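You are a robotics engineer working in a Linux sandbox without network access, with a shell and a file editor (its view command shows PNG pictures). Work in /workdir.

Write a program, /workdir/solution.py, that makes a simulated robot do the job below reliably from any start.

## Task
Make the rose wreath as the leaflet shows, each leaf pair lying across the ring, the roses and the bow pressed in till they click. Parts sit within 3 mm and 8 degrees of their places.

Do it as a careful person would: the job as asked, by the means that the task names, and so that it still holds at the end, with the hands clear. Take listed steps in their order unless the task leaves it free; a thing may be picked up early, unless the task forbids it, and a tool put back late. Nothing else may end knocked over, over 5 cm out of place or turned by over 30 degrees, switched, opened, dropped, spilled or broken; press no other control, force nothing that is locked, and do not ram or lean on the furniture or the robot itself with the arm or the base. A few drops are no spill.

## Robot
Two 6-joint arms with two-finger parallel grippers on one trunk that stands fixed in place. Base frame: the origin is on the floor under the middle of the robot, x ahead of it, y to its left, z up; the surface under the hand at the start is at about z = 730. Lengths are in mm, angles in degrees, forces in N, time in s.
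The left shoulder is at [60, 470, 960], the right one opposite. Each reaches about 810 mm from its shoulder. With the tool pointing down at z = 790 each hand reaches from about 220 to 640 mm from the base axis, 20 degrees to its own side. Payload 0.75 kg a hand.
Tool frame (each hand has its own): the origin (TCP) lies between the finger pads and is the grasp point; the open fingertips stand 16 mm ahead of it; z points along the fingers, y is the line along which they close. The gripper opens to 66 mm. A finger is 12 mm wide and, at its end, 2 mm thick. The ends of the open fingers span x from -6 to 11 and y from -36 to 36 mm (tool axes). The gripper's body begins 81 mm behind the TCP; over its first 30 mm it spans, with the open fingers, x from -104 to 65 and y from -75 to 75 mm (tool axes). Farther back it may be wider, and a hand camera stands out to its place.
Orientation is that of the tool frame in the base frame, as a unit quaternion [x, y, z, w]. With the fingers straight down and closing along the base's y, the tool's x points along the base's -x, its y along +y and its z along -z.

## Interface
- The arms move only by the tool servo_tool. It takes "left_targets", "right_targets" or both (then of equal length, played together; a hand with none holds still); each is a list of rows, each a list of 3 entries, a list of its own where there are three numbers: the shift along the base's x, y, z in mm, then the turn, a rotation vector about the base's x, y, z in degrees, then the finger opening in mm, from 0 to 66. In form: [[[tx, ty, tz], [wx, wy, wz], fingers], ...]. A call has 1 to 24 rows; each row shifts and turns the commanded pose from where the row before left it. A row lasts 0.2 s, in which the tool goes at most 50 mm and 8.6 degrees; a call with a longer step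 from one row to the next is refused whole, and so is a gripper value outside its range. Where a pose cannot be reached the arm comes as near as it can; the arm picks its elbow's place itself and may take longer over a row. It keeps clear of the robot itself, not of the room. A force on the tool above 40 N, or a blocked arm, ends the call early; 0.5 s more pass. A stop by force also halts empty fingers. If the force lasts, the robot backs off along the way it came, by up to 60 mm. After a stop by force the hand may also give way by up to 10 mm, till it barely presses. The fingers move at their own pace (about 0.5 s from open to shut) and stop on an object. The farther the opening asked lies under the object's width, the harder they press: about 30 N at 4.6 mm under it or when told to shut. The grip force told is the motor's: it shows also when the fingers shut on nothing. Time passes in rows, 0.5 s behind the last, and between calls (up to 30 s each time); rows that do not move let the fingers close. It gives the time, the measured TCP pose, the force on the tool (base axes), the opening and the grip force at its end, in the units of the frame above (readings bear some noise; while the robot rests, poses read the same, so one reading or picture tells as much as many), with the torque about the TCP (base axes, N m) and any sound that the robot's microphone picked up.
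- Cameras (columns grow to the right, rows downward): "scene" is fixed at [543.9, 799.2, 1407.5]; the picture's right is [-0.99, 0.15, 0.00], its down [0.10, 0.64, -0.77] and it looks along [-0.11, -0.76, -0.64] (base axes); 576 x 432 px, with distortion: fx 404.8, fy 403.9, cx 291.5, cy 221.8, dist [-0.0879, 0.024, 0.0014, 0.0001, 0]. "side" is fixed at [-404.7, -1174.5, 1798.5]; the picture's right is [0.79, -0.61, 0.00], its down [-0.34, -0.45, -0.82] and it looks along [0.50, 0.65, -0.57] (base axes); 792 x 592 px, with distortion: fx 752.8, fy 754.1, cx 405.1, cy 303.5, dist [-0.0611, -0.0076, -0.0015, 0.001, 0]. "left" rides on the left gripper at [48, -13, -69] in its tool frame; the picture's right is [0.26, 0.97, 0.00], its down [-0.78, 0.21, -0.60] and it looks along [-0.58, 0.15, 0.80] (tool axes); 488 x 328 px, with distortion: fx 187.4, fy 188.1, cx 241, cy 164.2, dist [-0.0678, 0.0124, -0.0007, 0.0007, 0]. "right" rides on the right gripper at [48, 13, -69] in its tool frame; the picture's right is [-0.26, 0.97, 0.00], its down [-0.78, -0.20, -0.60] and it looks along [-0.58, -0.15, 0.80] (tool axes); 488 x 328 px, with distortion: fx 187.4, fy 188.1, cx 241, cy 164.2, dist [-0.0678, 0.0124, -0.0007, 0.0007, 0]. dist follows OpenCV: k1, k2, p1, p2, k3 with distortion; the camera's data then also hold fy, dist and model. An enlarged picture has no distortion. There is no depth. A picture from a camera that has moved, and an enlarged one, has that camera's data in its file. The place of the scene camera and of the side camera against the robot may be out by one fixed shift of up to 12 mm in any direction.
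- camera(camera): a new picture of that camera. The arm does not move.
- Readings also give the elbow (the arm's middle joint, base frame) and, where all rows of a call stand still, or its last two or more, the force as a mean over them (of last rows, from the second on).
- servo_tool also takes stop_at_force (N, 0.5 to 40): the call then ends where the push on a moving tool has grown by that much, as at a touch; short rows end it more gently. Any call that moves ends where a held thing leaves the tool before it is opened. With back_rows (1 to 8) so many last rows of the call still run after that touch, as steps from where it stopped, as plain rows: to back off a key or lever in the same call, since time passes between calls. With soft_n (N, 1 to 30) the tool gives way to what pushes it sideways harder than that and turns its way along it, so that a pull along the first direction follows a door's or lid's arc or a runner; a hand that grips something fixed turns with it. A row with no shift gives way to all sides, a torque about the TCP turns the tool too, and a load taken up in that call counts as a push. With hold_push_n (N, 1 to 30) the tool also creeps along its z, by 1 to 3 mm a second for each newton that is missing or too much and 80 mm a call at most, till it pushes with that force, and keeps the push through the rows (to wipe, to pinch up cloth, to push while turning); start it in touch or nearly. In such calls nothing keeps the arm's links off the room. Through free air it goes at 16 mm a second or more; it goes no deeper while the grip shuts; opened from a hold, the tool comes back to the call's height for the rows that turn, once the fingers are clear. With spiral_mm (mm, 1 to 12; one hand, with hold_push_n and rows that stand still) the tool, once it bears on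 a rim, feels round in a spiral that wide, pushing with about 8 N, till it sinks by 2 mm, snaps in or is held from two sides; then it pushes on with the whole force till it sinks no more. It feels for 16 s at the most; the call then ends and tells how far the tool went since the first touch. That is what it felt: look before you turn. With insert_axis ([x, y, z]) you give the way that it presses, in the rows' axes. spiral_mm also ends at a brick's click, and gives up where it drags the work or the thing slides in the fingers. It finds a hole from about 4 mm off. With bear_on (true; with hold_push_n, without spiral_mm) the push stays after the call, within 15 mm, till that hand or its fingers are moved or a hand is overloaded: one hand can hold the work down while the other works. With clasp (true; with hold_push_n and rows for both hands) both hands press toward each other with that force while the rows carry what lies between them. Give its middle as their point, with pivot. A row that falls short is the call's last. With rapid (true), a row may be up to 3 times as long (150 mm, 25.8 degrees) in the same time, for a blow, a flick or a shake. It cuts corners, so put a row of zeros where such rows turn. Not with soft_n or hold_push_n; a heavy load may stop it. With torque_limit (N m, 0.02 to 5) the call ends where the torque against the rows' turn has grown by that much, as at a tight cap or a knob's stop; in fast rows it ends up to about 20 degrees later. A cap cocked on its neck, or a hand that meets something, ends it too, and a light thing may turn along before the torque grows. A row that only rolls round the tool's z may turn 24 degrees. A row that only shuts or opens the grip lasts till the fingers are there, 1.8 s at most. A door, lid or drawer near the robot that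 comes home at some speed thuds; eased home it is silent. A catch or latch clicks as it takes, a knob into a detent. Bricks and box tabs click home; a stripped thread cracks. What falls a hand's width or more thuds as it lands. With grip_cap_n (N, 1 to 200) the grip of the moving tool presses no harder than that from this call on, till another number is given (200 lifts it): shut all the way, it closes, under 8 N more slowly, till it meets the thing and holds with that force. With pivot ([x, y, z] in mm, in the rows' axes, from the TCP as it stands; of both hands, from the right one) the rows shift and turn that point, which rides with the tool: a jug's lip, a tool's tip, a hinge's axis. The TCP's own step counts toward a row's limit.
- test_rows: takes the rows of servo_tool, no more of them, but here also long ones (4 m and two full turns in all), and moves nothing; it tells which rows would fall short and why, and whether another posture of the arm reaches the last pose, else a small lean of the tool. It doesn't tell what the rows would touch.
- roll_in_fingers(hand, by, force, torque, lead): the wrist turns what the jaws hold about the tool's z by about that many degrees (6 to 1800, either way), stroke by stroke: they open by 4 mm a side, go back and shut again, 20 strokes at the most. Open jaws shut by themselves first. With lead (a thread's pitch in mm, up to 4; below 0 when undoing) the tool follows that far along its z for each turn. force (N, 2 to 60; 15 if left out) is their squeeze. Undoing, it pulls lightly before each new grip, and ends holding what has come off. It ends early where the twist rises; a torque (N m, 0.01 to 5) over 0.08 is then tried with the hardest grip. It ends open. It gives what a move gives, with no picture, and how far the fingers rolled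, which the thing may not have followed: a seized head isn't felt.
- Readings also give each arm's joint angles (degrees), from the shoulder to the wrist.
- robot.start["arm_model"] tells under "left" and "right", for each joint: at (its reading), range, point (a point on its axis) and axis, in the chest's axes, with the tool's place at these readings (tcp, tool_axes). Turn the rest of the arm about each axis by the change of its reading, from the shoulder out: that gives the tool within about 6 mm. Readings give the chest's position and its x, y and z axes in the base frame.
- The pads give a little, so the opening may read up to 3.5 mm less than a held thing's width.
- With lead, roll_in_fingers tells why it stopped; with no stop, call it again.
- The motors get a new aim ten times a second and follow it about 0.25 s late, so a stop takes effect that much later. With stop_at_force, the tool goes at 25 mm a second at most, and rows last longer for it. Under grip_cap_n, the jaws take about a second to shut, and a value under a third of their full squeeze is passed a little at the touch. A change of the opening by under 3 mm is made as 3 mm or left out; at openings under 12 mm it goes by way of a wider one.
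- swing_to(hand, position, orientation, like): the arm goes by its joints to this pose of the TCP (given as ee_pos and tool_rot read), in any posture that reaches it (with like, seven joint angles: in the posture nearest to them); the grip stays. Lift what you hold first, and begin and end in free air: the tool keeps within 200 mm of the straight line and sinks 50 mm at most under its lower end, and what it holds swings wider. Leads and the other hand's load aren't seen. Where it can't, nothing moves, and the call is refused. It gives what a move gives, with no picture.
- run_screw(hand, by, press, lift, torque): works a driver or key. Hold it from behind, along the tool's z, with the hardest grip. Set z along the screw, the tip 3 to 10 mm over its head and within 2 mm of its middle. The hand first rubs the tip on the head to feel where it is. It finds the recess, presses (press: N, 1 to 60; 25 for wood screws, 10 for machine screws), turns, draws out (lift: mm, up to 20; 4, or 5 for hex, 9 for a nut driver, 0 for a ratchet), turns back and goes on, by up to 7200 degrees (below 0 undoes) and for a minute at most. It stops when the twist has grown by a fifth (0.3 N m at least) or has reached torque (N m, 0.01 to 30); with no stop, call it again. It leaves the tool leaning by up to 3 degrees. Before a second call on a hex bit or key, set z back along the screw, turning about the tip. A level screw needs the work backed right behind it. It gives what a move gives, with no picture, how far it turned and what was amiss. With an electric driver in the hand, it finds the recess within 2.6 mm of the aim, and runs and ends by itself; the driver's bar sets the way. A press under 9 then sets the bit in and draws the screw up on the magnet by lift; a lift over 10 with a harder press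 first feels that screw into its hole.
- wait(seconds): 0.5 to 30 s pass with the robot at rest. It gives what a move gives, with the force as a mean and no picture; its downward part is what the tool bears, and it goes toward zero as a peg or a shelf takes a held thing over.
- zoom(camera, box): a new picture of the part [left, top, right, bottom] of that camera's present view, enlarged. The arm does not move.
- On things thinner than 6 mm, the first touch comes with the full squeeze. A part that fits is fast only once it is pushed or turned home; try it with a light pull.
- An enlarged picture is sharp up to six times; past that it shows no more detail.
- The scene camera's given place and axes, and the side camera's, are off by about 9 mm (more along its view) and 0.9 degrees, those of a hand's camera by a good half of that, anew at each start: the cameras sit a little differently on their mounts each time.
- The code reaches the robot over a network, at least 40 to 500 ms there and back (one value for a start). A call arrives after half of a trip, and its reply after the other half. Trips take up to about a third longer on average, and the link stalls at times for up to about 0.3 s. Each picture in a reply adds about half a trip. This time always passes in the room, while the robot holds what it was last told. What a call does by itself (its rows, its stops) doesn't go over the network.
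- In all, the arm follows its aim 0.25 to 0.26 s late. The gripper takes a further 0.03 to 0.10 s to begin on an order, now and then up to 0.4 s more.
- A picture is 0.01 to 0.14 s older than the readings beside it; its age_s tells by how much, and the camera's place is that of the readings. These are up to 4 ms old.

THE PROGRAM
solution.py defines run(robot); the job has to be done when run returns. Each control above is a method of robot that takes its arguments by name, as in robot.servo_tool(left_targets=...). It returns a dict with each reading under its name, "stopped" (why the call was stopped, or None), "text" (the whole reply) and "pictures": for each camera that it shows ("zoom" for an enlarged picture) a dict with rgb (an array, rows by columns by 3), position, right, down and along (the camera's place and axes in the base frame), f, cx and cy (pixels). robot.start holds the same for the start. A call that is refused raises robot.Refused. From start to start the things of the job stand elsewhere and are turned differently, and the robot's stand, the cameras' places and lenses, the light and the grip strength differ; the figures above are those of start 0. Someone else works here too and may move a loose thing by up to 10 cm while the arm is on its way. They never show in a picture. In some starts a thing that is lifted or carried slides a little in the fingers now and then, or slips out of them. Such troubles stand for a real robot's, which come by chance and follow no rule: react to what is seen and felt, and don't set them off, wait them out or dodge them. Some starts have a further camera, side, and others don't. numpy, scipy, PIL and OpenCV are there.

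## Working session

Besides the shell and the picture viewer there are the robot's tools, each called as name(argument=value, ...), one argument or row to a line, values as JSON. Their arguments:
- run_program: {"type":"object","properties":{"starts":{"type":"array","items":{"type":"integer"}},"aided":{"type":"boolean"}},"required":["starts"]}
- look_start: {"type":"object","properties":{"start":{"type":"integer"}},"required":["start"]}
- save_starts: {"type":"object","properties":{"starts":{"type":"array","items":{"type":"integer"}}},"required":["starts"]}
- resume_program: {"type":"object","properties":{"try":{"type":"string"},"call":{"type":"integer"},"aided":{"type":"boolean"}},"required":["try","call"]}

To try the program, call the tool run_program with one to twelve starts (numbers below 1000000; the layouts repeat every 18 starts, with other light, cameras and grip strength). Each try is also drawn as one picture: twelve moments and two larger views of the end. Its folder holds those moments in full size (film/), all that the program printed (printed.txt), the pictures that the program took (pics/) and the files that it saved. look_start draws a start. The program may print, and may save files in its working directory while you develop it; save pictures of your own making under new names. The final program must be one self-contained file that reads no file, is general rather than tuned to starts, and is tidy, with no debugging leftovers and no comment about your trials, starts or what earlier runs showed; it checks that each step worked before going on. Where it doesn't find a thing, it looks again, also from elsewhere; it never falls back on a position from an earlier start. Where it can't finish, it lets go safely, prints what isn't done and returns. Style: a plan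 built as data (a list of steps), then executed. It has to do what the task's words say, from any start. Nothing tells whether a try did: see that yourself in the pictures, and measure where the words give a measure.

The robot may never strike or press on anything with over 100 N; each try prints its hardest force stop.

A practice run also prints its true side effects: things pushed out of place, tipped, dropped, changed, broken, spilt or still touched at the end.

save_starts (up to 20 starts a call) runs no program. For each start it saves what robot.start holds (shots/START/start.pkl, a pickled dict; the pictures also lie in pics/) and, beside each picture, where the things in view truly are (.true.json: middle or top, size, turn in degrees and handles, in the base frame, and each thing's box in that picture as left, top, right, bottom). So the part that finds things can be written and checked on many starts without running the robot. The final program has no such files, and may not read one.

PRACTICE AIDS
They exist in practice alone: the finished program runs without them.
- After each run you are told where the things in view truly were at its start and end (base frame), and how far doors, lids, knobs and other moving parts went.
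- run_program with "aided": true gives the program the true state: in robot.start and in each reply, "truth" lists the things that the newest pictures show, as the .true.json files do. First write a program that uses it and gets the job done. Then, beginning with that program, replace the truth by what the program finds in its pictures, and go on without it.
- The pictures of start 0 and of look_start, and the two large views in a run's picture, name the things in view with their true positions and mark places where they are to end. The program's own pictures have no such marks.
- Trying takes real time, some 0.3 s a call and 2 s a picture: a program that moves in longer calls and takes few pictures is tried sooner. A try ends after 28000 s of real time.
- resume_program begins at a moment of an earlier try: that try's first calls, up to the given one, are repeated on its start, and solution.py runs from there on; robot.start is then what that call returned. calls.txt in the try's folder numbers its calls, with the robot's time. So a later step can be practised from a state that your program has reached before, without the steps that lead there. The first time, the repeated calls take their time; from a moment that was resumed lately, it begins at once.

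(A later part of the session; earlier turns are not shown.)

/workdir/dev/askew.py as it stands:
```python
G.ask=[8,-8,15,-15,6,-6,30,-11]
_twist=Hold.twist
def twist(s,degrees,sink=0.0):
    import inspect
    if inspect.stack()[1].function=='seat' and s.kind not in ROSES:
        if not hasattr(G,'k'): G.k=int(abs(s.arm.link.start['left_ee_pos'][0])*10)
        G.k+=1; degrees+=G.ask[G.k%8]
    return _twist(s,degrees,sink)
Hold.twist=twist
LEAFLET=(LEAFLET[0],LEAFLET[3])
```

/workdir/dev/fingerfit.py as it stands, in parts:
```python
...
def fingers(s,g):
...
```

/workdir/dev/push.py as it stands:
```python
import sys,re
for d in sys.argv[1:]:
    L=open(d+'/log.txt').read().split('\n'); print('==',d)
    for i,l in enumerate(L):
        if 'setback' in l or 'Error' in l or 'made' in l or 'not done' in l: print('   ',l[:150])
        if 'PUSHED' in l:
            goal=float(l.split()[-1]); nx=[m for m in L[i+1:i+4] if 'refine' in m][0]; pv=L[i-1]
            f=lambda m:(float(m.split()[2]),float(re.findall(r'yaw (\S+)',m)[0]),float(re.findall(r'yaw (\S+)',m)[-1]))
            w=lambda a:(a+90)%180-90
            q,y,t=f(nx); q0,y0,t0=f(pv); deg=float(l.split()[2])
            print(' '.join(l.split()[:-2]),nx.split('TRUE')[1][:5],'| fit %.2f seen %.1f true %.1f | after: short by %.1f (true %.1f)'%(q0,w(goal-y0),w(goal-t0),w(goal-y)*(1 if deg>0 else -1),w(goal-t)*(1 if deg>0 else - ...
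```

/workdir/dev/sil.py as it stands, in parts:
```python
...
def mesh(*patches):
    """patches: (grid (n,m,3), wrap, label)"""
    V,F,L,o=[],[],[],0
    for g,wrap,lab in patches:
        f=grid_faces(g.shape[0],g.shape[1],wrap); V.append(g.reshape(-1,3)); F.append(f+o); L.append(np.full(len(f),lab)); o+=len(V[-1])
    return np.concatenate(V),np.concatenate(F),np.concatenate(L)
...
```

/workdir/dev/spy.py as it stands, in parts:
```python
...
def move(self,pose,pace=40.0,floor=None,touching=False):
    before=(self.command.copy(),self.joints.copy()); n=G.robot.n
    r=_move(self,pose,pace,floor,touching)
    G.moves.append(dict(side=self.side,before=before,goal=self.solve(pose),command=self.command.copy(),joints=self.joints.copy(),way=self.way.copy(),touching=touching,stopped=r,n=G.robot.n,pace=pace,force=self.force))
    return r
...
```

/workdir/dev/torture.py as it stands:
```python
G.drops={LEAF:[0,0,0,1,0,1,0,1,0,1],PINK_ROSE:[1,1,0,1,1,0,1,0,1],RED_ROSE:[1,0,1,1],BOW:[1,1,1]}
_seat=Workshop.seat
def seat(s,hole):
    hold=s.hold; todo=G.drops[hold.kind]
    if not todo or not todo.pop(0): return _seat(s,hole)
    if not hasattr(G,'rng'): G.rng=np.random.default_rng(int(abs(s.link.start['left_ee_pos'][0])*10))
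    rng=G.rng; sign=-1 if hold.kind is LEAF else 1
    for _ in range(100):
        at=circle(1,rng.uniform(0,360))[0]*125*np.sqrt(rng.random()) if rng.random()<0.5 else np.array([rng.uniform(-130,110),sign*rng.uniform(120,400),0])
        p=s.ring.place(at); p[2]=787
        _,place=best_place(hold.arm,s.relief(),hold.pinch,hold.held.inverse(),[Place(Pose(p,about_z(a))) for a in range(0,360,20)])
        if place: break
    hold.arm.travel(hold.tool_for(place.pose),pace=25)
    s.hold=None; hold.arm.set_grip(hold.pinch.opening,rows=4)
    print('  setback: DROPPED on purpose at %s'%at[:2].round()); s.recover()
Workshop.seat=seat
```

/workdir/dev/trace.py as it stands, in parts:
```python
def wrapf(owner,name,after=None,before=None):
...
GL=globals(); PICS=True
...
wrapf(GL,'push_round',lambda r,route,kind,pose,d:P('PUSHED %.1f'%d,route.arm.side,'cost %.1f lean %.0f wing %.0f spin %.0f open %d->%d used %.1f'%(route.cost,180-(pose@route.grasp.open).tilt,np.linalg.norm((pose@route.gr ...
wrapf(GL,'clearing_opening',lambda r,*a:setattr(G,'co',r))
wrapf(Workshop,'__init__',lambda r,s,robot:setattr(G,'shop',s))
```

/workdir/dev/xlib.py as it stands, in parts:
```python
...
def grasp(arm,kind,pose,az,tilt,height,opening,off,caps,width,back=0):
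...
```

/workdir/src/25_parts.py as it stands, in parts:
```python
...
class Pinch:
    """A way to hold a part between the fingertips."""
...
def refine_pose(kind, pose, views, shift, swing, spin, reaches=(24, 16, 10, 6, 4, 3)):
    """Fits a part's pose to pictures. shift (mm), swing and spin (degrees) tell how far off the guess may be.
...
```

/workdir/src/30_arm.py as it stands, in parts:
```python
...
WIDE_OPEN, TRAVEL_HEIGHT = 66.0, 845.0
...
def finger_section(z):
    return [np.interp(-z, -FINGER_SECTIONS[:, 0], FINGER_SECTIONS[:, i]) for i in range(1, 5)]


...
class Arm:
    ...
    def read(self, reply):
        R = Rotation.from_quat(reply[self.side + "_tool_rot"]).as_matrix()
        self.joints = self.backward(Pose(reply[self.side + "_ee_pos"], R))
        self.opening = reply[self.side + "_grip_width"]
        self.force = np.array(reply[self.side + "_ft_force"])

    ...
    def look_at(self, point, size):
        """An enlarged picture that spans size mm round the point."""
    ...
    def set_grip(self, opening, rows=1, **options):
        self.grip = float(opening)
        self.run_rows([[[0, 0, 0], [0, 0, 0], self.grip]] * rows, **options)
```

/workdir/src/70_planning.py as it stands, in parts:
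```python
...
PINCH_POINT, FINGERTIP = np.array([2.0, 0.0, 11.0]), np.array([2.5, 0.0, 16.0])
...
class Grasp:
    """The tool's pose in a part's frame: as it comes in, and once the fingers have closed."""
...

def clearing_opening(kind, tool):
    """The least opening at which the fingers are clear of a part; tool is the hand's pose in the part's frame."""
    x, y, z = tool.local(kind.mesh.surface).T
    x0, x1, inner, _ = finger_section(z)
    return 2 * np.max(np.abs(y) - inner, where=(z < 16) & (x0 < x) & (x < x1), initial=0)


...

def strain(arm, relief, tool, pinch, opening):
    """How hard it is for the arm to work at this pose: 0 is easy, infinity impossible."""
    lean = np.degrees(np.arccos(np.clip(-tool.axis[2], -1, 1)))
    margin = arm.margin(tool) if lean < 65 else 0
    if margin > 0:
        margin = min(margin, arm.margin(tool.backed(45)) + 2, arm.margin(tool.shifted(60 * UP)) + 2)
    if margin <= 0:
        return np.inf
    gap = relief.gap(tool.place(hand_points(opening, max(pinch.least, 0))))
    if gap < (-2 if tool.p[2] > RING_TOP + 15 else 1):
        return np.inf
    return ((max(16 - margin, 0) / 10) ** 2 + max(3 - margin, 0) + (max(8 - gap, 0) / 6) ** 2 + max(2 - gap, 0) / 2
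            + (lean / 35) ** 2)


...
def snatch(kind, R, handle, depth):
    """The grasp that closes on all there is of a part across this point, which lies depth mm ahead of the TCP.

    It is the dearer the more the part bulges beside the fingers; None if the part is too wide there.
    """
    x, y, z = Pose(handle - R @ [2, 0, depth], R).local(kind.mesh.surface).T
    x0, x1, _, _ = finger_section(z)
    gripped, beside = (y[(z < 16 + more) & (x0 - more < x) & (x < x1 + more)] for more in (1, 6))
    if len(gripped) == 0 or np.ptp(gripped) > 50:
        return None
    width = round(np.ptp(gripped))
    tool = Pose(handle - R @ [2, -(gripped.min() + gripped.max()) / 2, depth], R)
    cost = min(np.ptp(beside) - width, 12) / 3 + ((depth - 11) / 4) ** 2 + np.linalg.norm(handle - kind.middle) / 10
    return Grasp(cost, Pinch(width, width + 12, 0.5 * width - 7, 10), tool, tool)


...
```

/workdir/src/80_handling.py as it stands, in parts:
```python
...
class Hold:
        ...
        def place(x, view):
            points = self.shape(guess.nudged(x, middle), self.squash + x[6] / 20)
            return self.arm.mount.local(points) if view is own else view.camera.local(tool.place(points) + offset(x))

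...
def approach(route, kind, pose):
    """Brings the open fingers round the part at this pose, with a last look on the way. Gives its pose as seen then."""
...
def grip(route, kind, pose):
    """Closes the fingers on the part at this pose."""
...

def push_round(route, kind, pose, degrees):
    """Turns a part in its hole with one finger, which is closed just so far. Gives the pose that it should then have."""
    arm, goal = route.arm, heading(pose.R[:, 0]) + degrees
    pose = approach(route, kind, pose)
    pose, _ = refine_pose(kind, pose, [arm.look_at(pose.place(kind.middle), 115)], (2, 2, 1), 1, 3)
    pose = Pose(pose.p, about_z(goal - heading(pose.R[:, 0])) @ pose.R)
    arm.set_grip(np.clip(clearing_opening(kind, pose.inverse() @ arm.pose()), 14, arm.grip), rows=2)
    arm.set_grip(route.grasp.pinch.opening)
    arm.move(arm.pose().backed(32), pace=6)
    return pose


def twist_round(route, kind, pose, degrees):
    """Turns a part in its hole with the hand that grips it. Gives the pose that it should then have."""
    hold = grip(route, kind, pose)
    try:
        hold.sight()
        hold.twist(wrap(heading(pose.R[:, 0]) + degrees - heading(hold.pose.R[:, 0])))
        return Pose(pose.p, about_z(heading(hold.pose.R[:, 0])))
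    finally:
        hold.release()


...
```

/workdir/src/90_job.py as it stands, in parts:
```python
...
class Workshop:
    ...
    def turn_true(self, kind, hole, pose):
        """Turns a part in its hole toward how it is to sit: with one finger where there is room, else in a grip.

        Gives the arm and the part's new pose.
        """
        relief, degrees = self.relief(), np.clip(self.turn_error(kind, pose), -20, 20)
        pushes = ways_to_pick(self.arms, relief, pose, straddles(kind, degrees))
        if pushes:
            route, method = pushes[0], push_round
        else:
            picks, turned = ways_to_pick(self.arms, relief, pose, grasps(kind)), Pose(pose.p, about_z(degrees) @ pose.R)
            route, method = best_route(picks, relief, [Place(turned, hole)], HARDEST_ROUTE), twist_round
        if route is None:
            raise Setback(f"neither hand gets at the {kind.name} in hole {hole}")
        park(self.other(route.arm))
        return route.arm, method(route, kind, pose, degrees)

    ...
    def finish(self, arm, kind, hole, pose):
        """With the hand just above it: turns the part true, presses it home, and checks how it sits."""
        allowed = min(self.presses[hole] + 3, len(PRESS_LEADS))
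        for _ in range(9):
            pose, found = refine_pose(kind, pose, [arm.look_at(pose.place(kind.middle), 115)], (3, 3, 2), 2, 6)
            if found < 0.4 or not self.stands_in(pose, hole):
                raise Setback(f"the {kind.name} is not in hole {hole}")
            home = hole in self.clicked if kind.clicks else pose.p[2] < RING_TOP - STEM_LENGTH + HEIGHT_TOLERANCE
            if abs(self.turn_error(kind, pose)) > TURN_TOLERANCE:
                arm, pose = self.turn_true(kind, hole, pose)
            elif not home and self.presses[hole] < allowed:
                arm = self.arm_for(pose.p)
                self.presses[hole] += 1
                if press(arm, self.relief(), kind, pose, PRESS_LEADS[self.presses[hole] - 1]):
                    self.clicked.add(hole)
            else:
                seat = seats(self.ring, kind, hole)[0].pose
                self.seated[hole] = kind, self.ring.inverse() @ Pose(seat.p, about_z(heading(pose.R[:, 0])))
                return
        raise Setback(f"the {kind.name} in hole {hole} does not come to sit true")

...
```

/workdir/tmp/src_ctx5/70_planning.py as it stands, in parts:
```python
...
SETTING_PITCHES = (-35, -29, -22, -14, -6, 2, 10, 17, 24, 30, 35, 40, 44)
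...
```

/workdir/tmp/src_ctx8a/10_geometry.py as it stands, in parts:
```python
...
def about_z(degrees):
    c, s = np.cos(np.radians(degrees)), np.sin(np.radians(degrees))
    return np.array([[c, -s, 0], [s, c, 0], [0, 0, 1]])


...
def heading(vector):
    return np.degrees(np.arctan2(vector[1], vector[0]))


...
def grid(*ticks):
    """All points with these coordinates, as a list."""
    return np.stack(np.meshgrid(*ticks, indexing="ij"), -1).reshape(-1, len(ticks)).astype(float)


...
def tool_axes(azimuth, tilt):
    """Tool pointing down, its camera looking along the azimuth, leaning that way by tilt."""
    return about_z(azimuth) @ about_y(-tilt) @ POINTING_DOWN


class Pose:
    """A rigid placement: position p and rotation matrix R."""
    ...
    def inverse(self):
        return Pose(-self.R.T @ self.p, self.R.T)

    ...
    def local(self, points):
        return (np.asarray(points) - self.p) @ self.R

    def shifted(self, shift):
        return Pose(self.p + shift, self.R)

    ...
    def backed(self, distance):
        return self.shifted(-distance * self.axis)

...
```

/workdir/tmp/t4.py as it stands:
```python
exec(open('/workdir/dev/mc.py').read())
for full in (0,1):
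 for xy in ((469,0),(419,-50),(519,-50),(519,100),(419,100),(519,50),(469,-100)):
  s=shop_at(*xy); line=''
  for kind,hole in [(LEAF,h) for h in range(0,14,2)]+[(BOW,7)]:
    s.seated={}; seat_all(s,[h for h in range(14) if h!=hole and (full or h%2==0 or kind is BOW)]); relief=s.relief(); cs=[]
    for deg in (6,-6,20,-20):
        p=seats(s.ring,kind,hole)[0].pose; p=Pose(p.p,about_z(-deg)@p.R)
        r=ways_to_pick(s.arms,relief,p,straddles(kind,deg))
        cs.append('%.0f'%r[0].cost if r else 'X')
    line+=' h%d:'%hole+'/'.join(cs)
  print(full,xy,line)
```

```bash
cd /workdir; python3 - <<'EOF'
def sub(path, old, new):
    s=open(path).read(); assert s.count(old)==1,(path,old,s.count(old)); open(path,'w').write(s.replace(old,new))
P='src/70_planning.py'
s=open(P).read()
a=s.index('def clearing_opening'); b=s.index('def strain(')
s=s[:a]+'''def between_fingers(kind, tool, margin=0):
    """The points of a part that the closing fingers would meet, in the tool's frame; tool is in the part's frame."""
    points = tool.local(kind.mesh.surface)
    x, _, z = points.T
    x0, x1, _, _ = finger_section(z)
    return points[(z < 16 + margin) & (x0 - margin < x) & (x < x1 + margin)]


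def centred(tool, points):
    """The tool's pose shifted so that these points of its frame lie midway between the fingers."""
    return tool.shifted(tool.R[:, 1] * (points[:, 1].min() + points[:, 1].max()) / 2)


def straddles(kind, degrees):
    """Grasps astride a blade or loop in which the closing fingers turn the part by degrees."""
    options = []
    for wing in kind.wings:
        for half, spin, pitch in grid((0, 180), range(-45, 46, 15), SETTING_PITCHES):
            R = tool_axes(half + spin, pitch)
            tool = Pose(wing - R @ PINCH_POINT, R)
            met = between_fingers(kind, tool)
            lever, width = np.linalg.norm(tool.place(met)[:, :2], axis=1).min(), round(np.ptp(met[:, 1]))
            before = Pose(R=about_z(degrees)) @ centred(tool, met)
            opening = round(2 * np.abs(between_fingers(kind, before)[:, 1]).max() + 9)
            if lever > 11 and opening < WIDE_OPEN:
                cost = (spin / 30) ** 2 + max(18 - lever, 0) / 4
                options.append(Grasp(cost, Pinch(width, opening, width, 0), before, centred(tool, met)))
    return options


'''+s[b:]
a=s.index('    x, y, z = Pose(handle - R @'); b=s.index('    cost = min(np.ptp(beside)')
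s=s[:a]+'''    tool = Pose(handle - R @ [2, 0, depth], R)
    gripped, beside = between_fingers(kind, tool, 1), between_fingers(kind, tool, 6)
    if len(gripped) == 0 or np.ptp(gripped[:, 1]) > 50:
        return None
    width, tool = round(np.ptp(gripped[:, 1])), centred(tool, gripped)
'''+s[b:]
s=s.replace('''    cost = min(np.ptp(beside) - width, 12) / 3 + ((depth - 11) / 4) ** 2 + np.linalg.norm(handle - kind.middle) / 10
''','''    cost = min(np.ptp(beside[:, 1]) - width, 12) / 3 + ((depth - 11) / 4) ** 2 + np.linalg.norm(handle - kind.middle) / 10
''')
open(P,'w').write(s)
P='src/80_handling.py'
s=open(P).read()
a=s.index('def push_round'); b=s.index('def twist_round')
s=s[:a]+'''def push_round(route, kind, pose, degrees):
    """Turns a part in its hole by closing the fingers on a blade or loop, without a squeeze. Gives its likely pose."""
    arm, goal = route.arm, heading(pose.R[:, 0]) + degrees
    pose = approach(route, kind, pose)
    pose, _ = refine_pose(kind, pose, [arm.look_at(pose.place(kind.middle), 115)], (2, 2, 1), 1, 3)
    pose = Pose(pose.p, about_z(goal - heading(pose.R[:, 0])) @ pose.R)
    met = between_fingers(kind, pose.inverse() @ arm.pose())
    if len(met):
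        arm.set_grip(np.clip(np.ptp(met[:, 1]) - 0.5, 13, arm.grip), rows=3)
        arm.set_grip(route.grasp.pinch.opening)
    arm.move(arm.pose().backed(32), pace=6)
    return pose


'''+s[b:]
open(P,'w').write(s)
sub('src/90_job.py','with one finger where there is room, else in a grip.','by a blade or loop where there is room, else in a grip.')
sub('dev/trace.py',"wrapf(GL,'clearing_opening',lambda r,*a:setattr(G,'co',r))","wrapf(GL,'between_fingers',lambda r,*a:len(r) and setattr(G,'co',(r[:,1].min()+r[:,1].max())/2))")
EOF
sed -i 's/for deg in (6,-6,20,-20)/for deg in (7,-7)/' tmp/t4.py; time python3 tmp/t4.py; ./b.sh dev/spy.py dev/trace.py dev/askew.py
```

```text
0 (469, 0)  h0:4/4 h2:3/3 h4:0/0 h6:0/0 h8:0/0 h10:0/0 h12:3/3 h7:0/0
0 (419, -50)  h0:1/1 h2:1/1 h4:0/0 h6:0/0 h8:0/0 h10:0/0 h12:0/0 h7:0/0
0 (519, -50)  h0:4/4 h2:3/3 h4:1/1 h6:1/1 h8:0/0 h10:0/0 h12:4/4 h7:0/0
0 (519, 100)  h0:2/2 h2:2/2 h4:0/0 h6:0/0 h8:0/0 h10:1/1 h12:1/1 h7:0/0
0 (419, 100)  h0:1/1 h2:0/0 h4:0/0 h6:0/0 h8:0/0 h10:1/1 h12:1/1 h7:0/0
0 (519, 50)  h0:4/4 h2:4/4 h4:0/0 h6:0/0 h8:1/1 h10:1/1 h12:3/3 h7:0/0
0 (469, -100)  h0:1/1 h2:1/1 h4:1/1 h6:0/0 h8:0/0 h10:0/0 h12:0/0 h7:0/0
1 (469, 0)  h0:X/X h2:4/4 h4:0/0 h6:1/1 h8:1/1 h10:0/0 h12:4/4 h7:0/0
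1 (419, -50)  h0:3/3 h2:3/3 h4:0/0 h6:1/1 h8:2/2 h10:0/0 h12:0/0 h7:0/0
1 (519, -50)  h0:X/X h2:X/X h4:1/1 h6:1/1 h8:1/1 h10:0/0 h12:10/10 h7:0/0
1 (519, 100)  h0:X/X h2:4/4 h4:0/0 h6:1/1 h8:1/1 h10:1/1 h12:X/X h7:0/0
1 (419, 100)  h0:1/1 h2:0/0 h4:0/0 h6:2/2 h8:1/1 h10:1/1 h12:2/2 h7:0/0
1 (519, 50)  h0:X/X h2:10/10 h4:0/0 h6:1/1 h8:1/1 h10:1/1 h12:X/X h7:0/0
1 (469, -100)  h0:4/4 h2:5/5 h4:1/1 h6:1/1 h8:1/1 h10:0/0 h12:0/0 h7:0/0
real	1m43.099s
user	1m42.264s
sys	0m0.808s
```

run_program(
  starts=[0,2,4,6,1],
  aided=true,
)

```text
start 0: the program ran to its end; ended at 954 s after 606 calls; force stops 0; side effects: none; picture: runs/035_start0/film.png
truly, at the start (base frame, mm): leaf pair middle [381.0, -189.0, 745.0], turned 33.0 degrees; leaf pair middle [593.0, -223.0, 752.0], turned 122.0 degrees; leaf pair middle [473.0, -225.0, 755.0], turned -90.0 degrees; leaf pair middle [535.0, -225.0, 755.0], turned -90.0 degrees; leaf pair middle [378.0, -376.0, 752.0], turned 96.0 degrees; leaf pair middle [496.0, -418.0, 746.0], turned -13.0 degrees; leaf pair middle [548.0, -360.0, 752.0], turned 12.0 degrees; ribbon bow middle [541.0, 198.0, 747.0], turned 152.0 degrees; pink rose middle [364.0, 355.0, 759.0], turned -90.0 degrees; red rose middle [578.0, 372.0, 756.0], turned -16.0 degrees; pink rose middle [499.0, 444.0, 750.0], turned -116.0 degrees; pink rose middle [364.0, 275.0, 759.0], turned -90.0 degrees; red rose middle [401.0, 448.0, 750.0], turned 36.0 degrees; pink rose middle [578.0, 276.0, 756.0], turned 130.0 degrees; wreath ring middle [483.0, 0.0, 744.0], turned -90.0 degrees; wreath project board middle [464.0, 0.0, 741.0], turned -90.0 degrees
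truly, at the end (base frame, mm): leaf pair middle [528.0, -81.0, 755.0], turned -51.0 degrees; leaf pair middle [379.0, 45.0, 755.0], turned 152.0 degrees; leaf pair middle [568.0, -3.0, 755.0], turned 179.0 degrees; leaf pair middle [449.0, 98.0, 755.0], turned -75.0 degrees; leaf pair middle [377.0, -41.0, 755.0], turned -155.0 degrees; leaf pair middle [532.0, 76.0, 755.0], turned 51.0 degrees; leaf pair middle [443.0, -97.0, 755.0], turned 74.0 degrees; ribbon bow middle [354.0, 4.0, 757.0], turned -95.0 degrees; pink rose middle [364.0, 354.0, 759.0], turned -90.0 degrees; red rose middle [578.0, 372.0, 756.0], turned -16.0 degrees; pink rose middle [499.0, 444.0, 750.0], turned -116.0 degrees; pink rose middle [364.0, 274.0, 759.0], turned -90.0 degrees; red rose middle [401.0, 448.0, 750.0], turned 36.0 degrees; pink rose middle [578.0, 276.0, 756.0], turned 130.0 degrees

start 2: the program ran to its end; ended at 1175 s after 615 calls; force stops 0; side effects: none; picture: runs/035_start2/film.png
truly, at the start (base frame, mm): leaf pair middle [364.0, -293.0, 752.0], turned 84.0 degrees; leaf pair middle [461.0, -275.0, 755.0], turned -90.0 degrees; leaf pair middle [523.0, -275.0, 755.0], turned -90.0 degrees; leaf pair middle [619.0, -284.0, 752.0], turned -114.0 degrees; leaf pair middle [399.0, -390.0, 755.0], turned -90.0 degrees; leaf pair middle [436.0, -490.0, 746.0], turned -116.0 degrees; leaf pair middle [585.0, -415.0, 752.0], turned -58.0 degrees; ribbon bow middle [458.0, 132.0, 747.0], turned 44.0 degrees; pink rose middle [638.0, 391.0, 750.0], turned 140.0 degrees; red rose middle [404.0, 368.0, 750.0], turned 72.0 degrees; pink rose middle [499.0, 367.0, 750.0], turned -38.0 degrees; pink rose middle [422.0, 264.0, 756.0],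 turned 165.0 degrees; red rose middle [499.0, 224.0, 759.0], turned -90.0 degrees; pink rose middle [627.0, 276.0, 756.0], turned 60.0 degrees; wreath project board middle [514.0, -50.0, 741.0], turned -90.0 degrees; wreath ring middle [533.0, -50.0, 744.0], turned -90.0 degrees
truly, at the end (base frame, mm): leaf pair middle [494.0, -149.0, 755.0], turned -106.0 degrees; leaf pair middle [579.0, -130.0, 755.0], turned 126.0 degrees; leaf pair middle [496.0, 47.0, 755.0], turned -75.0 degrees; leaf pair middle [427.0, -7.0, 755.0], turned -29.0 degrees; leaf pair middle [426.0, -93.0, 755.0], turned -154.0 degrees; leaf pair middle [617.0, -51.0, 755.0], turned 179.0 degrees; leaf pair middle [580.0, 27.0, 755.0], turned 51.0 degrees; ribbon bow middle [403.0, -50.0, 757.0], turned -92.0 degrees; pink rose middle [638.0, 391.0, 750.0], turned 140.0 degrees; red rose middle [404.0, 368.0, 750.0], turned 72.0 degrees; pink rose middle [499.0, 367.0, 750.0], turned -38.0 degrees; pink rose middle [422.0, 263.0, 756.0], turned 165.0 degrees; red rose middle [499.0, 224.0, 759.0], turned -90.0 degrees; pink rose middle [627.0, 275.0, 756.0], turned 60.0 degrees

start 4: the program ran to its end; ended at 1326 s after 826 calls; force stops 0; side effects: none; picture: runs/035_start4/film.png
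truly, at the start (base frame, mm): leaf pair middle [399.0, -125.0, 755.0], turned -90.0 degrees; leaf pair middle [360.0, -225.0, 752.0], turned -94.0 degrees; leaf pair middle [472.0, -100.0, 752.0], turned -48.0 degrees; leaf pair middle [630.0, -160.0, 752.0], turned -148.0 degrees; leaf pair middle [415.0, -271.0, 752.0], turned -95.0 degrees; leaf pair middle [461.0, -240.0, 755.0], turned -90.0 degrees; leaf pair middle [571.0, -283.0, 752.0], turned -154.0 degrees; ribbon bow middle [501.0, 298.0, 747.0], turned 106.0 degrees; pink rose middle [394.0, 415.0, 756.0], turned 38.0 degrees; red rose middle [499.0, 454.0, 759.0], turned -90.0 degrees; pink rose middle [640.0, 520.0, 750.0], turned 82.0 degrees; pink rose middle [496.0, 547.0, 750.0], turned -73.0 degrees; red rose middle [499.0, 374.0, 759.0], turned -90.0 degrees; pink rose middle [416.0, 536.0, 750.0], turned -44.0 degrees; wreath ring middle [533.0, 100.0, 744.0], turned -90.0 degrees; wreath project board middle [514.0, 100.0, 741.0], turned -90.0 degrees
truly, at the end (base frame, mm): leaf pair middle [577.0, 179.0, 755.0], turned -127.0 degrees; leaf pair middle [617.0, 101.0, 755.0], turned -2.0 degrees; leaf pair middle [497.0, 2.0, 755.0], turned -103.0 degrees; leaf pair middle [428.0, 54.0, 755.0], turned -157.0 degrees; leaf pair middle [493.0, 196.0, 755.0], turned -72.0 degrees; leaf pair middle [581.0, 22.0, 755.0], turned 127.0 degrees; leaf pair middle [426.0, 141.0, 755.0], turned -23.0 degrees; ribbon bow middle [403.0, 98.0, 757.0], turned -91.0 degrees; pink rose middle [395.0, 414.0, 756.0], turned 38.0 degrees; red rose middle [499.0, 454.0, 759.0], turned -90.0 degrees; pink rose middle [640.0, 520.0, 750.0], turned 82.0 degrees; pink rose middle [496.0, 547.0, 750.0],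 turned -73.0 degrees; red rose middle [499.0, 374.0, 759.0], turned -90.0 degrees; pink rose middle [416.0, 536.0, 750.0], turned -44.0 degrees

start 6: the program ran to its end; ended at 1099 s after 657 calls; force stops 0; side effects: none; picture: runs/035_start6/film.png
truly, at the start (base frame, mm): leaf pair middle [371.0, -207.0, 752.0], turned -16.0 degrees; leaf pair middle [362.0, -392.0, 746.0], turned 8.0 degrees; leaf pair middle [523.0, -175.0, 755.0], turned -90.0 degrees; leaf pair middle [608.0, -221.0, 752.0], turned 51.0 degrees; leaf pair middle [556.0, -315.0, 752.0], turned 103.0 degrees; leaf pair middle [461.0, -290.0, 755.0], turned -90.0 degrees; leaf pair middle [470.0, -381.0, 746.0], turned 167.0 degrees; ribbon bow middle [482.0, 251.0, 747.0], turned -135.0 degrees; pink rose middle [394.0, 463.0, 750.0], turned -119.0 degrees; red rose middle [499.0, 405.0, 759.0], turned -90.0 degrees; pink rose middle [638.0, 465.0, 750.0], turned -120.0 degrees; pink rose middle [409.0, 358.0, 756.0], turned -60.0 degrees; red rose middle [523.0, 495.0, 750.0], turned 85.0 degrees; pink rose middle [639.0, 394.0, 756.0], turned 88.0 degrees; wreath ring middle [533.0, 50.0, 744.0], turned -90.0 degrees; wreath project board middle [514.0, 50.0, 741.0], turned -90.0 degrees
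truly, at the end (base frame, mm): leaf pair middle [499.0, -50.0, 755.0], turned 76.0 degrees; leaf pair middle [497.0, 145.0, 755.0], turned -76.0 degrees; leaf pair middle [583.0, -29.0, 755.0], turned -54.0 degrees; leaf pair middle [429.0, 91.0, 755.0], turned 154.0 degrees; leaf pair middle [582.0, 127.0, 755.0], turned 52.0 degrees; leaf pair middle [430.0, 4.0, 755.0], turned -150.0 degrees; leaf pair middle [620.0, 50.0, 755.0], turned -3.0 degrees; ribbon bow middle [406.0, 47.0, 757.0], turned -89.0 degrees; pink rose middle [394.0, 463.0, 750.0], turned -119.0 degrees; red rose middle [499.0, 405.0, 759.0], turned -90.0 degrees; pink rose middle [638.0, 465.0, 750.0], turned -120.0 degrees; pink rose middle [409.0, 358.0, 756.0], turned -60.0 degrees; red rose middle [523.0, 495.0, 750.0], turned 85.0 degrees; pink rose middle [639.0, 394.0, 756.0], turned 88.0 degrees

start 1: the program ran to its end; ended at 1296 s after 621 calls; force stops 0; side effects: none; picture: runs/035_start1/film.png
truly, at the start (base frame, mm): leaf pair middle [298.0, -243.0, 745.0], turned -148.0 degrees; leaf pair middle [237.0, -305.0, 746.0], turned 98.0 degrees; leaf pair middle [519.0, -416.0, 752.0], turned -164.0 degrees; leaf pair middle [525.0, -331.0, 752.0], turned 146.0 degrees; leaf pair middle [429.0, -493.0, 746.0], turned 102.0 degrees; leaf pair middle [317.0, -493.0, 746.0], turned -168.0 degrees; leaf pair middle [365.0, -350.0, 752.0], turned -130.0 degrees; ribbon bow middle [280.0, 129.0, 747.0], turned -113.0 degrees; pink rose middle [305.0, 388.0, 750.0], turned 134.0 degrees; red rose middle [386.0, 368.0, 744.0], turned 24.0 degrees; pink rose middle [325.0, 269.0, 756.0], turned 44.0 degrees; pink rose middle [520.0, 391.0, 750.0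], turned 93.0 degrees; red rose middle [399.0, 224.0, 759.0], turned -90.0 degrees; pink rose middle [526.0, 227.0, 756.0], turned 156.0 degrees; wreath ring middle [433.0, -50.0, 744.0], turned -90.0 degrees; wreath project board middle [414.0, -50.0, 741.0], turned -90.0 degrees
truly, at the end (base frame, mm): leaf pair middle [483.0, 26.0, 755.0], turned 47.0 degrees; leaf pair middle [481.0, -131.0, 755.0], turned -55.0 degrees; leaf pair middle [330.0, -7.0, 755.0], turned -26.0 degrees; leaf pair middle [520.0, -53.0, 755.0], turned 177.0 degrees; leaf pair middle [397.0, -148.0, 755.0], turned -106.0 degrees; leaf pair middle [330.0, -94.0, 755.0], turned 27.0 degrees; leaf pair middle [399.0, 46.0, 755.0], turned 104.0 degrees; ribbon bow middle [306.0, -51.0, 757.0], turned -91.0 degrees; pink rose middle [305.0, 388.0, 750.0], turned 134.0 degrees; red rose middle [388.0, 368.0, 742.0], turned 32.0 degrees; pink rose middle [325.0, 268.0, 756.0], turned 44.0 degrees; pink rose middle [520.0, 391.0, 750.0], turned 93.0 degrees; red rose middle [399.0, 224.0, 759.0], turned -90.0 degrees; pink rose middle [526.0, 227.0, 756.0], turned 156.0 degrees
```

```bash
cd /workdir; python3 dev/push.py runs/035_start* | sed -E 's/ cost / c /; s/after: short by/short/' | cut -c1-150; grep -E 'END' runs/035*/log.txt
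```

```text
== runs/035_start0
#130 PUSHED -20.0 right c 3.7 lean 14 wing 77 spin 30 open 45->24 used -0.4  leaf | fit 0.92 seen -19.5 true -19.9 | short -3.1 (true -3.1)
#187 PUSHED 4.8 left c 3.1 lean 35 wing 72 spin -15 open 35->23 used 0.3  leaf | fit 0.87 seen 5.1 true 4.7 | short -1.0 (true -1.3)
#237 PUSHED -9.0 left c 0.2 lean 6 wing 127 spin 0 open 37->22 used 0.4  leaf | fit 0.88 seen -8.8 true -9.1 | short 3.2 (true 3.1)
#283 PUSHED 6.2 left c 0.0 lean 2 wing 127 spin 0 open 35->22 used -0.4  leaf | fit 0.92 seen 6.8 true 6.6 | short 1.9 (true 1.6)
#360 PUSHED -19.0 right c 0.0 lean 2 wing 129 spin 0 open 44->22 used 0.4  leaf | fit 0.92 seen -19.1 true -18.7 | short -1.6 (true -1.3)
#419 PUSHED 13.4 right c 0.0 lean 2 wing 128 spin 0 open 40->22 used -0.7  leaf | fit 0.92 seen 13.6 true 13.2 | short -0.1 (true 0.2)
#517 PUSHED -5.9 right c 2.3 lean 40 wing 72 spin 0 open 35->22 used -1.3  leaf | fit 0.76 seen -5.3 true -5.8 | short -0.3 (true -0.2)
    the wreath is made
== runs/035_start1
#159 PUSHED -15.8 right c 1.1 lean 24 wing 73 spin 0 open 42->22 used -0.9  leaf | fit 0.88 seen -15.5 true -15.2 | short -3.2 (true -2.8)
#210 PUSHED 16.5 right c 1.0 lean 15 wing 73 spin 0 open 42->22 used 0.8  leaf | fit 0.92 seen 16.4 true 16.3 | short 5.8 (true 6.3)
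#227 PUSHED 5.0 right c 0.9 lean 22 wing 73 spin 0 open 35->22 used -0.2  leaf | fit 0.92 seen 4.9 true 5.5 | short 0.6 (true 0.5)
#284 PUSHED -8.6 left c 0.5 lean 14 wing 125 spin 0 open 37->22 used -0.8  leaf | fit 0.91 seen -8.6 true -8.3 | short 2.6 (true 2.3)
#387 PUSHED -20.0 right c 0.6 lean 2 wing 72 spin 0 open 45->22 used -0.0  leaf | fit 0.93 seen -20.0 true -19.7 | short -1.4 (true -1.3)
#402 PUSHED -9.0 right c 0.5 lean 13 wing 125 spin 0 open 37->23 used -0.0  leaf | fit 0.84 seen -9.0 true -9.0 | short -0.9 (true -1.0)
#453 PUSHED 9.9 right c 0.0 lean 2 wing 128 spin 0 open 38->22 used -0.2  leaf | fit 0.90 seen 9.7 true 10.1 | short -3.4 (true -3.9)
#464 PUSHED -4.2 right c 0.0 lean 2 wing 129 spin 0 open 34->22 used -0.8  leaf | fit 0.89 seen -4.2 true -4.6 | short -2.7 (true -2.4)
#516 PUSHED -6.9 right c 0.1 lean 2 wing 127 spin 0 open 36->22 used -0.7  leaf | fit 0.84 seen -7.0 true -7.0 | short 0.3 (true -0.0)
#589 PUSHED 7.8 right c 0.1 lean 3 wing 102 spin 0 open 45->27 used 1.1  ribb | fit 0.84 seen 8.3 true 7.6 | short 1.6 (true 1.6)
    the wreath is made
== runs/035_start2
#164 PUSHED 9.9 right c 4.7 lean 22 wing 75 spin 30 open 42->24 used -0.5  leaf | fit 0.93 seen 9.9 true 9.7 | short 1.9 (true 1.7)
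#222 PUSHED -7.4 left c 0.5 lean 14 wing 127 spin 0 open 36->22 used 0.9  leaf | fit 0.91 seen -7.3 true -7.5 | short -3.3 (true -3.5)
#273 PUSHED 5.7 right c 0.0 lean 2 wing 129 spin 0 open 35->22 used 0.5  leaf | fit 0.92 seen 5.9 true 5.5 | short 2.1 (true 2.5)
#324 PUSHED -17.7 right c 0.0 lean 2 wing 127 spin 0 open 43->22 used 0.1  leaf | fit 0.91 seen -17.5 true -17.6 | short 1.2 (true 1.6)
      setback: the leaf pair is not in the fingers as it should be
#426 PUSHED 15.9 right c 2.8 lean 40 wing 73 spin 0 open 42->22 used -0.6  leaf | fit 0.69 seen 15.5 true 15.6 | short 11.0 (true 10.6)
#438 PUSHED 10.9 right c 3.2 lean 43 wing 73 spin 0 open 38->22 used -0.8  leaf | fit 0.66 seen 10.0 true 10.5 | short 5.2 (true 4.5)
#453 PUSHED 5.2 right c 3.3 lean 44 wing 73 spin 0 open 35->22 used 0.3  leaf | fit 0.70 seen 4.5 true 4.5 | short 0.9 (true 0.5)
#507 PUSHED -7.5 right c 4.2 lean 35 wing 72 spin 15 open 36->23 used 0.1  leaf | fit 0.93 seen -7.7 true -7.7 | short -0.4 (true -0.3)
#583 PUSHED 4.7 right c 0.2 lean 2 wing 105 spin 0 open 42->27 used 0.4  ribb | fit 0.65 seen 4.5 true 4.4 | short 1.7 (true 1.4)
    the wreath is made
== runs/035_start4
#174 PUSHED 14.2 left c 2.4 lean 6 wing 73 spin -15 open 41->23 used 0.1  leaf | fit 0.91 seen 14.0 true 14.6 | short -6.8 (true -6.4)
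#188 PUSHED -6.9 left c 2.1 lean 14 wing 73 spin -15 open 36->23 used -2.5  leaf | fit 0.93 seen -6.9 true -6.4 | short 10.5 (true 10.4)
#200 PUSHED -10.1 left c 1.8 lean 17 wing 72 spin -15 open 38->22 used 1.1  leaf | fit 0.92 seen -9.8 true -10.0 | short 5.3 (true 5.0)
#212 PUSHED -5.4 left c 1.8 lean 10 wing 73 spin -15 open 35->23 used 0.8  leaf | fit 0.92 seen -5.3 true -5.1 | short 4.1 (true 4.1)
#226 PUSHED -4.2 left c 1.9 lean 10 wing 74 spin -15 open 35->23 used 0.3  leaf | fit 0.90 seen -4.1 true -4.3 | short 0.6 (true 0.3)
#291 PUSHED -20.0 left c 0.0 lean 2 wing 130 spin 0 open 45->22 used 0.3  leaf | fit 0.92 seen -19.9 true -19.6 | short 10.5 (true 10.6)
#304 PUSHED -12.8 left c 0.0 lean 2 wing 128 spin 0 open 40->22 used 0.8  leaf | fit 0.91 seen -12.7 true -12.9 | short -3.4 (true -3.1)
#393 PUSHED 7.7 left c 1.5 lean 35 wing 71 spin 0 open 36->22 used 0.2  leaf | fit 0.78 seen 8.0 true 7.8 | short 3.1 (true 2.8)
#484 PUSHED -20.0 left c 0.2 lean 6 wing 127 spin 0 open 45->22 used -0.7  leaf | fit 0.86 seen -20.3 true -20.2 | short 5.2 (true 5.2)
#496 PUSHED -10.6 left c 0.3 lean 6 wing 127 spin 0 open 38->22 used 0.1  leaf | fit 0.86 seen -10.8 true -10.7 | short -4.3 (true -4.3)
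#508 PUSHED 4.5 left c 0.5 lean 14 wing 126 spin 0 open 35->23 used -0.2  leaf | fit 0.86 seen 4.4 true 4.5 | short -2.2 (true -2.5)
#600 PUSHED 9.2 left c 1.6 lean 35 wing 71 spin 0 open 37->22 used -0.2  leaf | fit 0.88 seen 9.0 true 9.1 | short 4.2 (true 4.1)
#684 PUSHED -5.8 left c 0.0 lean 2 wing 128 spin 0 open 35->22 used 0.1  leaf | fit 0.89 seen -5.7 true -5.7 | short 0.7 (true 0.7)
#713 PUSHED 4.9 left c 1.8 lean 35 wing 73 spin 0 open 34->22 used -0.5  leaf | fit 0.82 seen 4.5 true 4.4 | short 0.8 (true 0.4)
#794 PUSHED 9.3 left c 0.1 lean 3 wing 105 spin 0 open 47->27 used 1.2  ribb | fit 0.76 seen 9.2 true 9.2 | short 2.3 (true 2.2)
    the wreath is made
== runs/035_start6
#125 PUSHED 8.2 left c 3.3 lean 44 wing 74 spin 0 open 37->22 used -0.0  leaf | fit 0.68 seen 8.2 true 8.2 | short 4.2 (true 4.2)
#192 PUSHED -13.1 left c 0.3 lean 6 wing 126 spin 0 open 40->22 used -0.9  leaf | fit 0.92 seen -12.8 true -13.6 | short -1.7 (true -1.4)
#245 PUSHED 13.8 right c 0.2 lean 17 wing 128 spin 0 open 40->22 used 0.6  leaf | fit 0.89 seen 14.1 true 14.2 | short 1.9 (true 1.2)
#296 PUSHED -5.4 right c 0.1 lean 10 wing 128 spin 0 open 35->22 used -0.1  leaf | fit 0.81 seen -5.5 true -5.6 | short 3.1 (true 3.6)
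#384 PUSHED 7.4 left c 4.6 lean 22 wing 74 spin -30 open 37->24 used -1.4  leaf | fit 0.91 seen 7.5 true 7.5 | short 0.8 (true 0.5)
#543 PUSHED 8.9 left c 0.2 lean 2 wing 128 spin 0 open 37->22 used -1.1  leaf | fit 0.88 seen 8.9 true 8.4 | short 5.1 (true 5.4)
#558 PUSHED 5.2 left c 0.3 lean 6 wing 127 spin 0 open 35->22 used 0.1  leaf | fit 0.86 seen 5.1 true 5.5 | short -0.6 (true -0.5)
#623 PUSHED -8.5 left c 0.1 lean 3 wing 102 spin 0 open 46->27 used 0.9  ribb | fit 0.67 seen -8.5 true -8.4 | short 0.7 (true 0.4)
    the wreath is made
runs/035_start0/log.txt:END calls 606 robot time 953.6 real 704 cpu 48
runs/035_start1/log.txt:END calls 621 robot time 1295.4 real 840 cpu 49
runs/035_start2/log.txt:END calls 615 robot time 1174.4 real 758 cpu 48
runs/035_start4/log.txt:END calls 826 robot time 1325.7 real 913 cpu 69
runs/035_start6/log.txt:END calls 657 robot time 1098.6 real 736 cpu 55
```

```bash
cd /workdir; sed -i 's/        for _ in range(9):/        for _ in range(12):/' src/90_job.py; ./b.sh dev/spy.py dev/trace.py dev/torture.py
```

```text
(no output)
```

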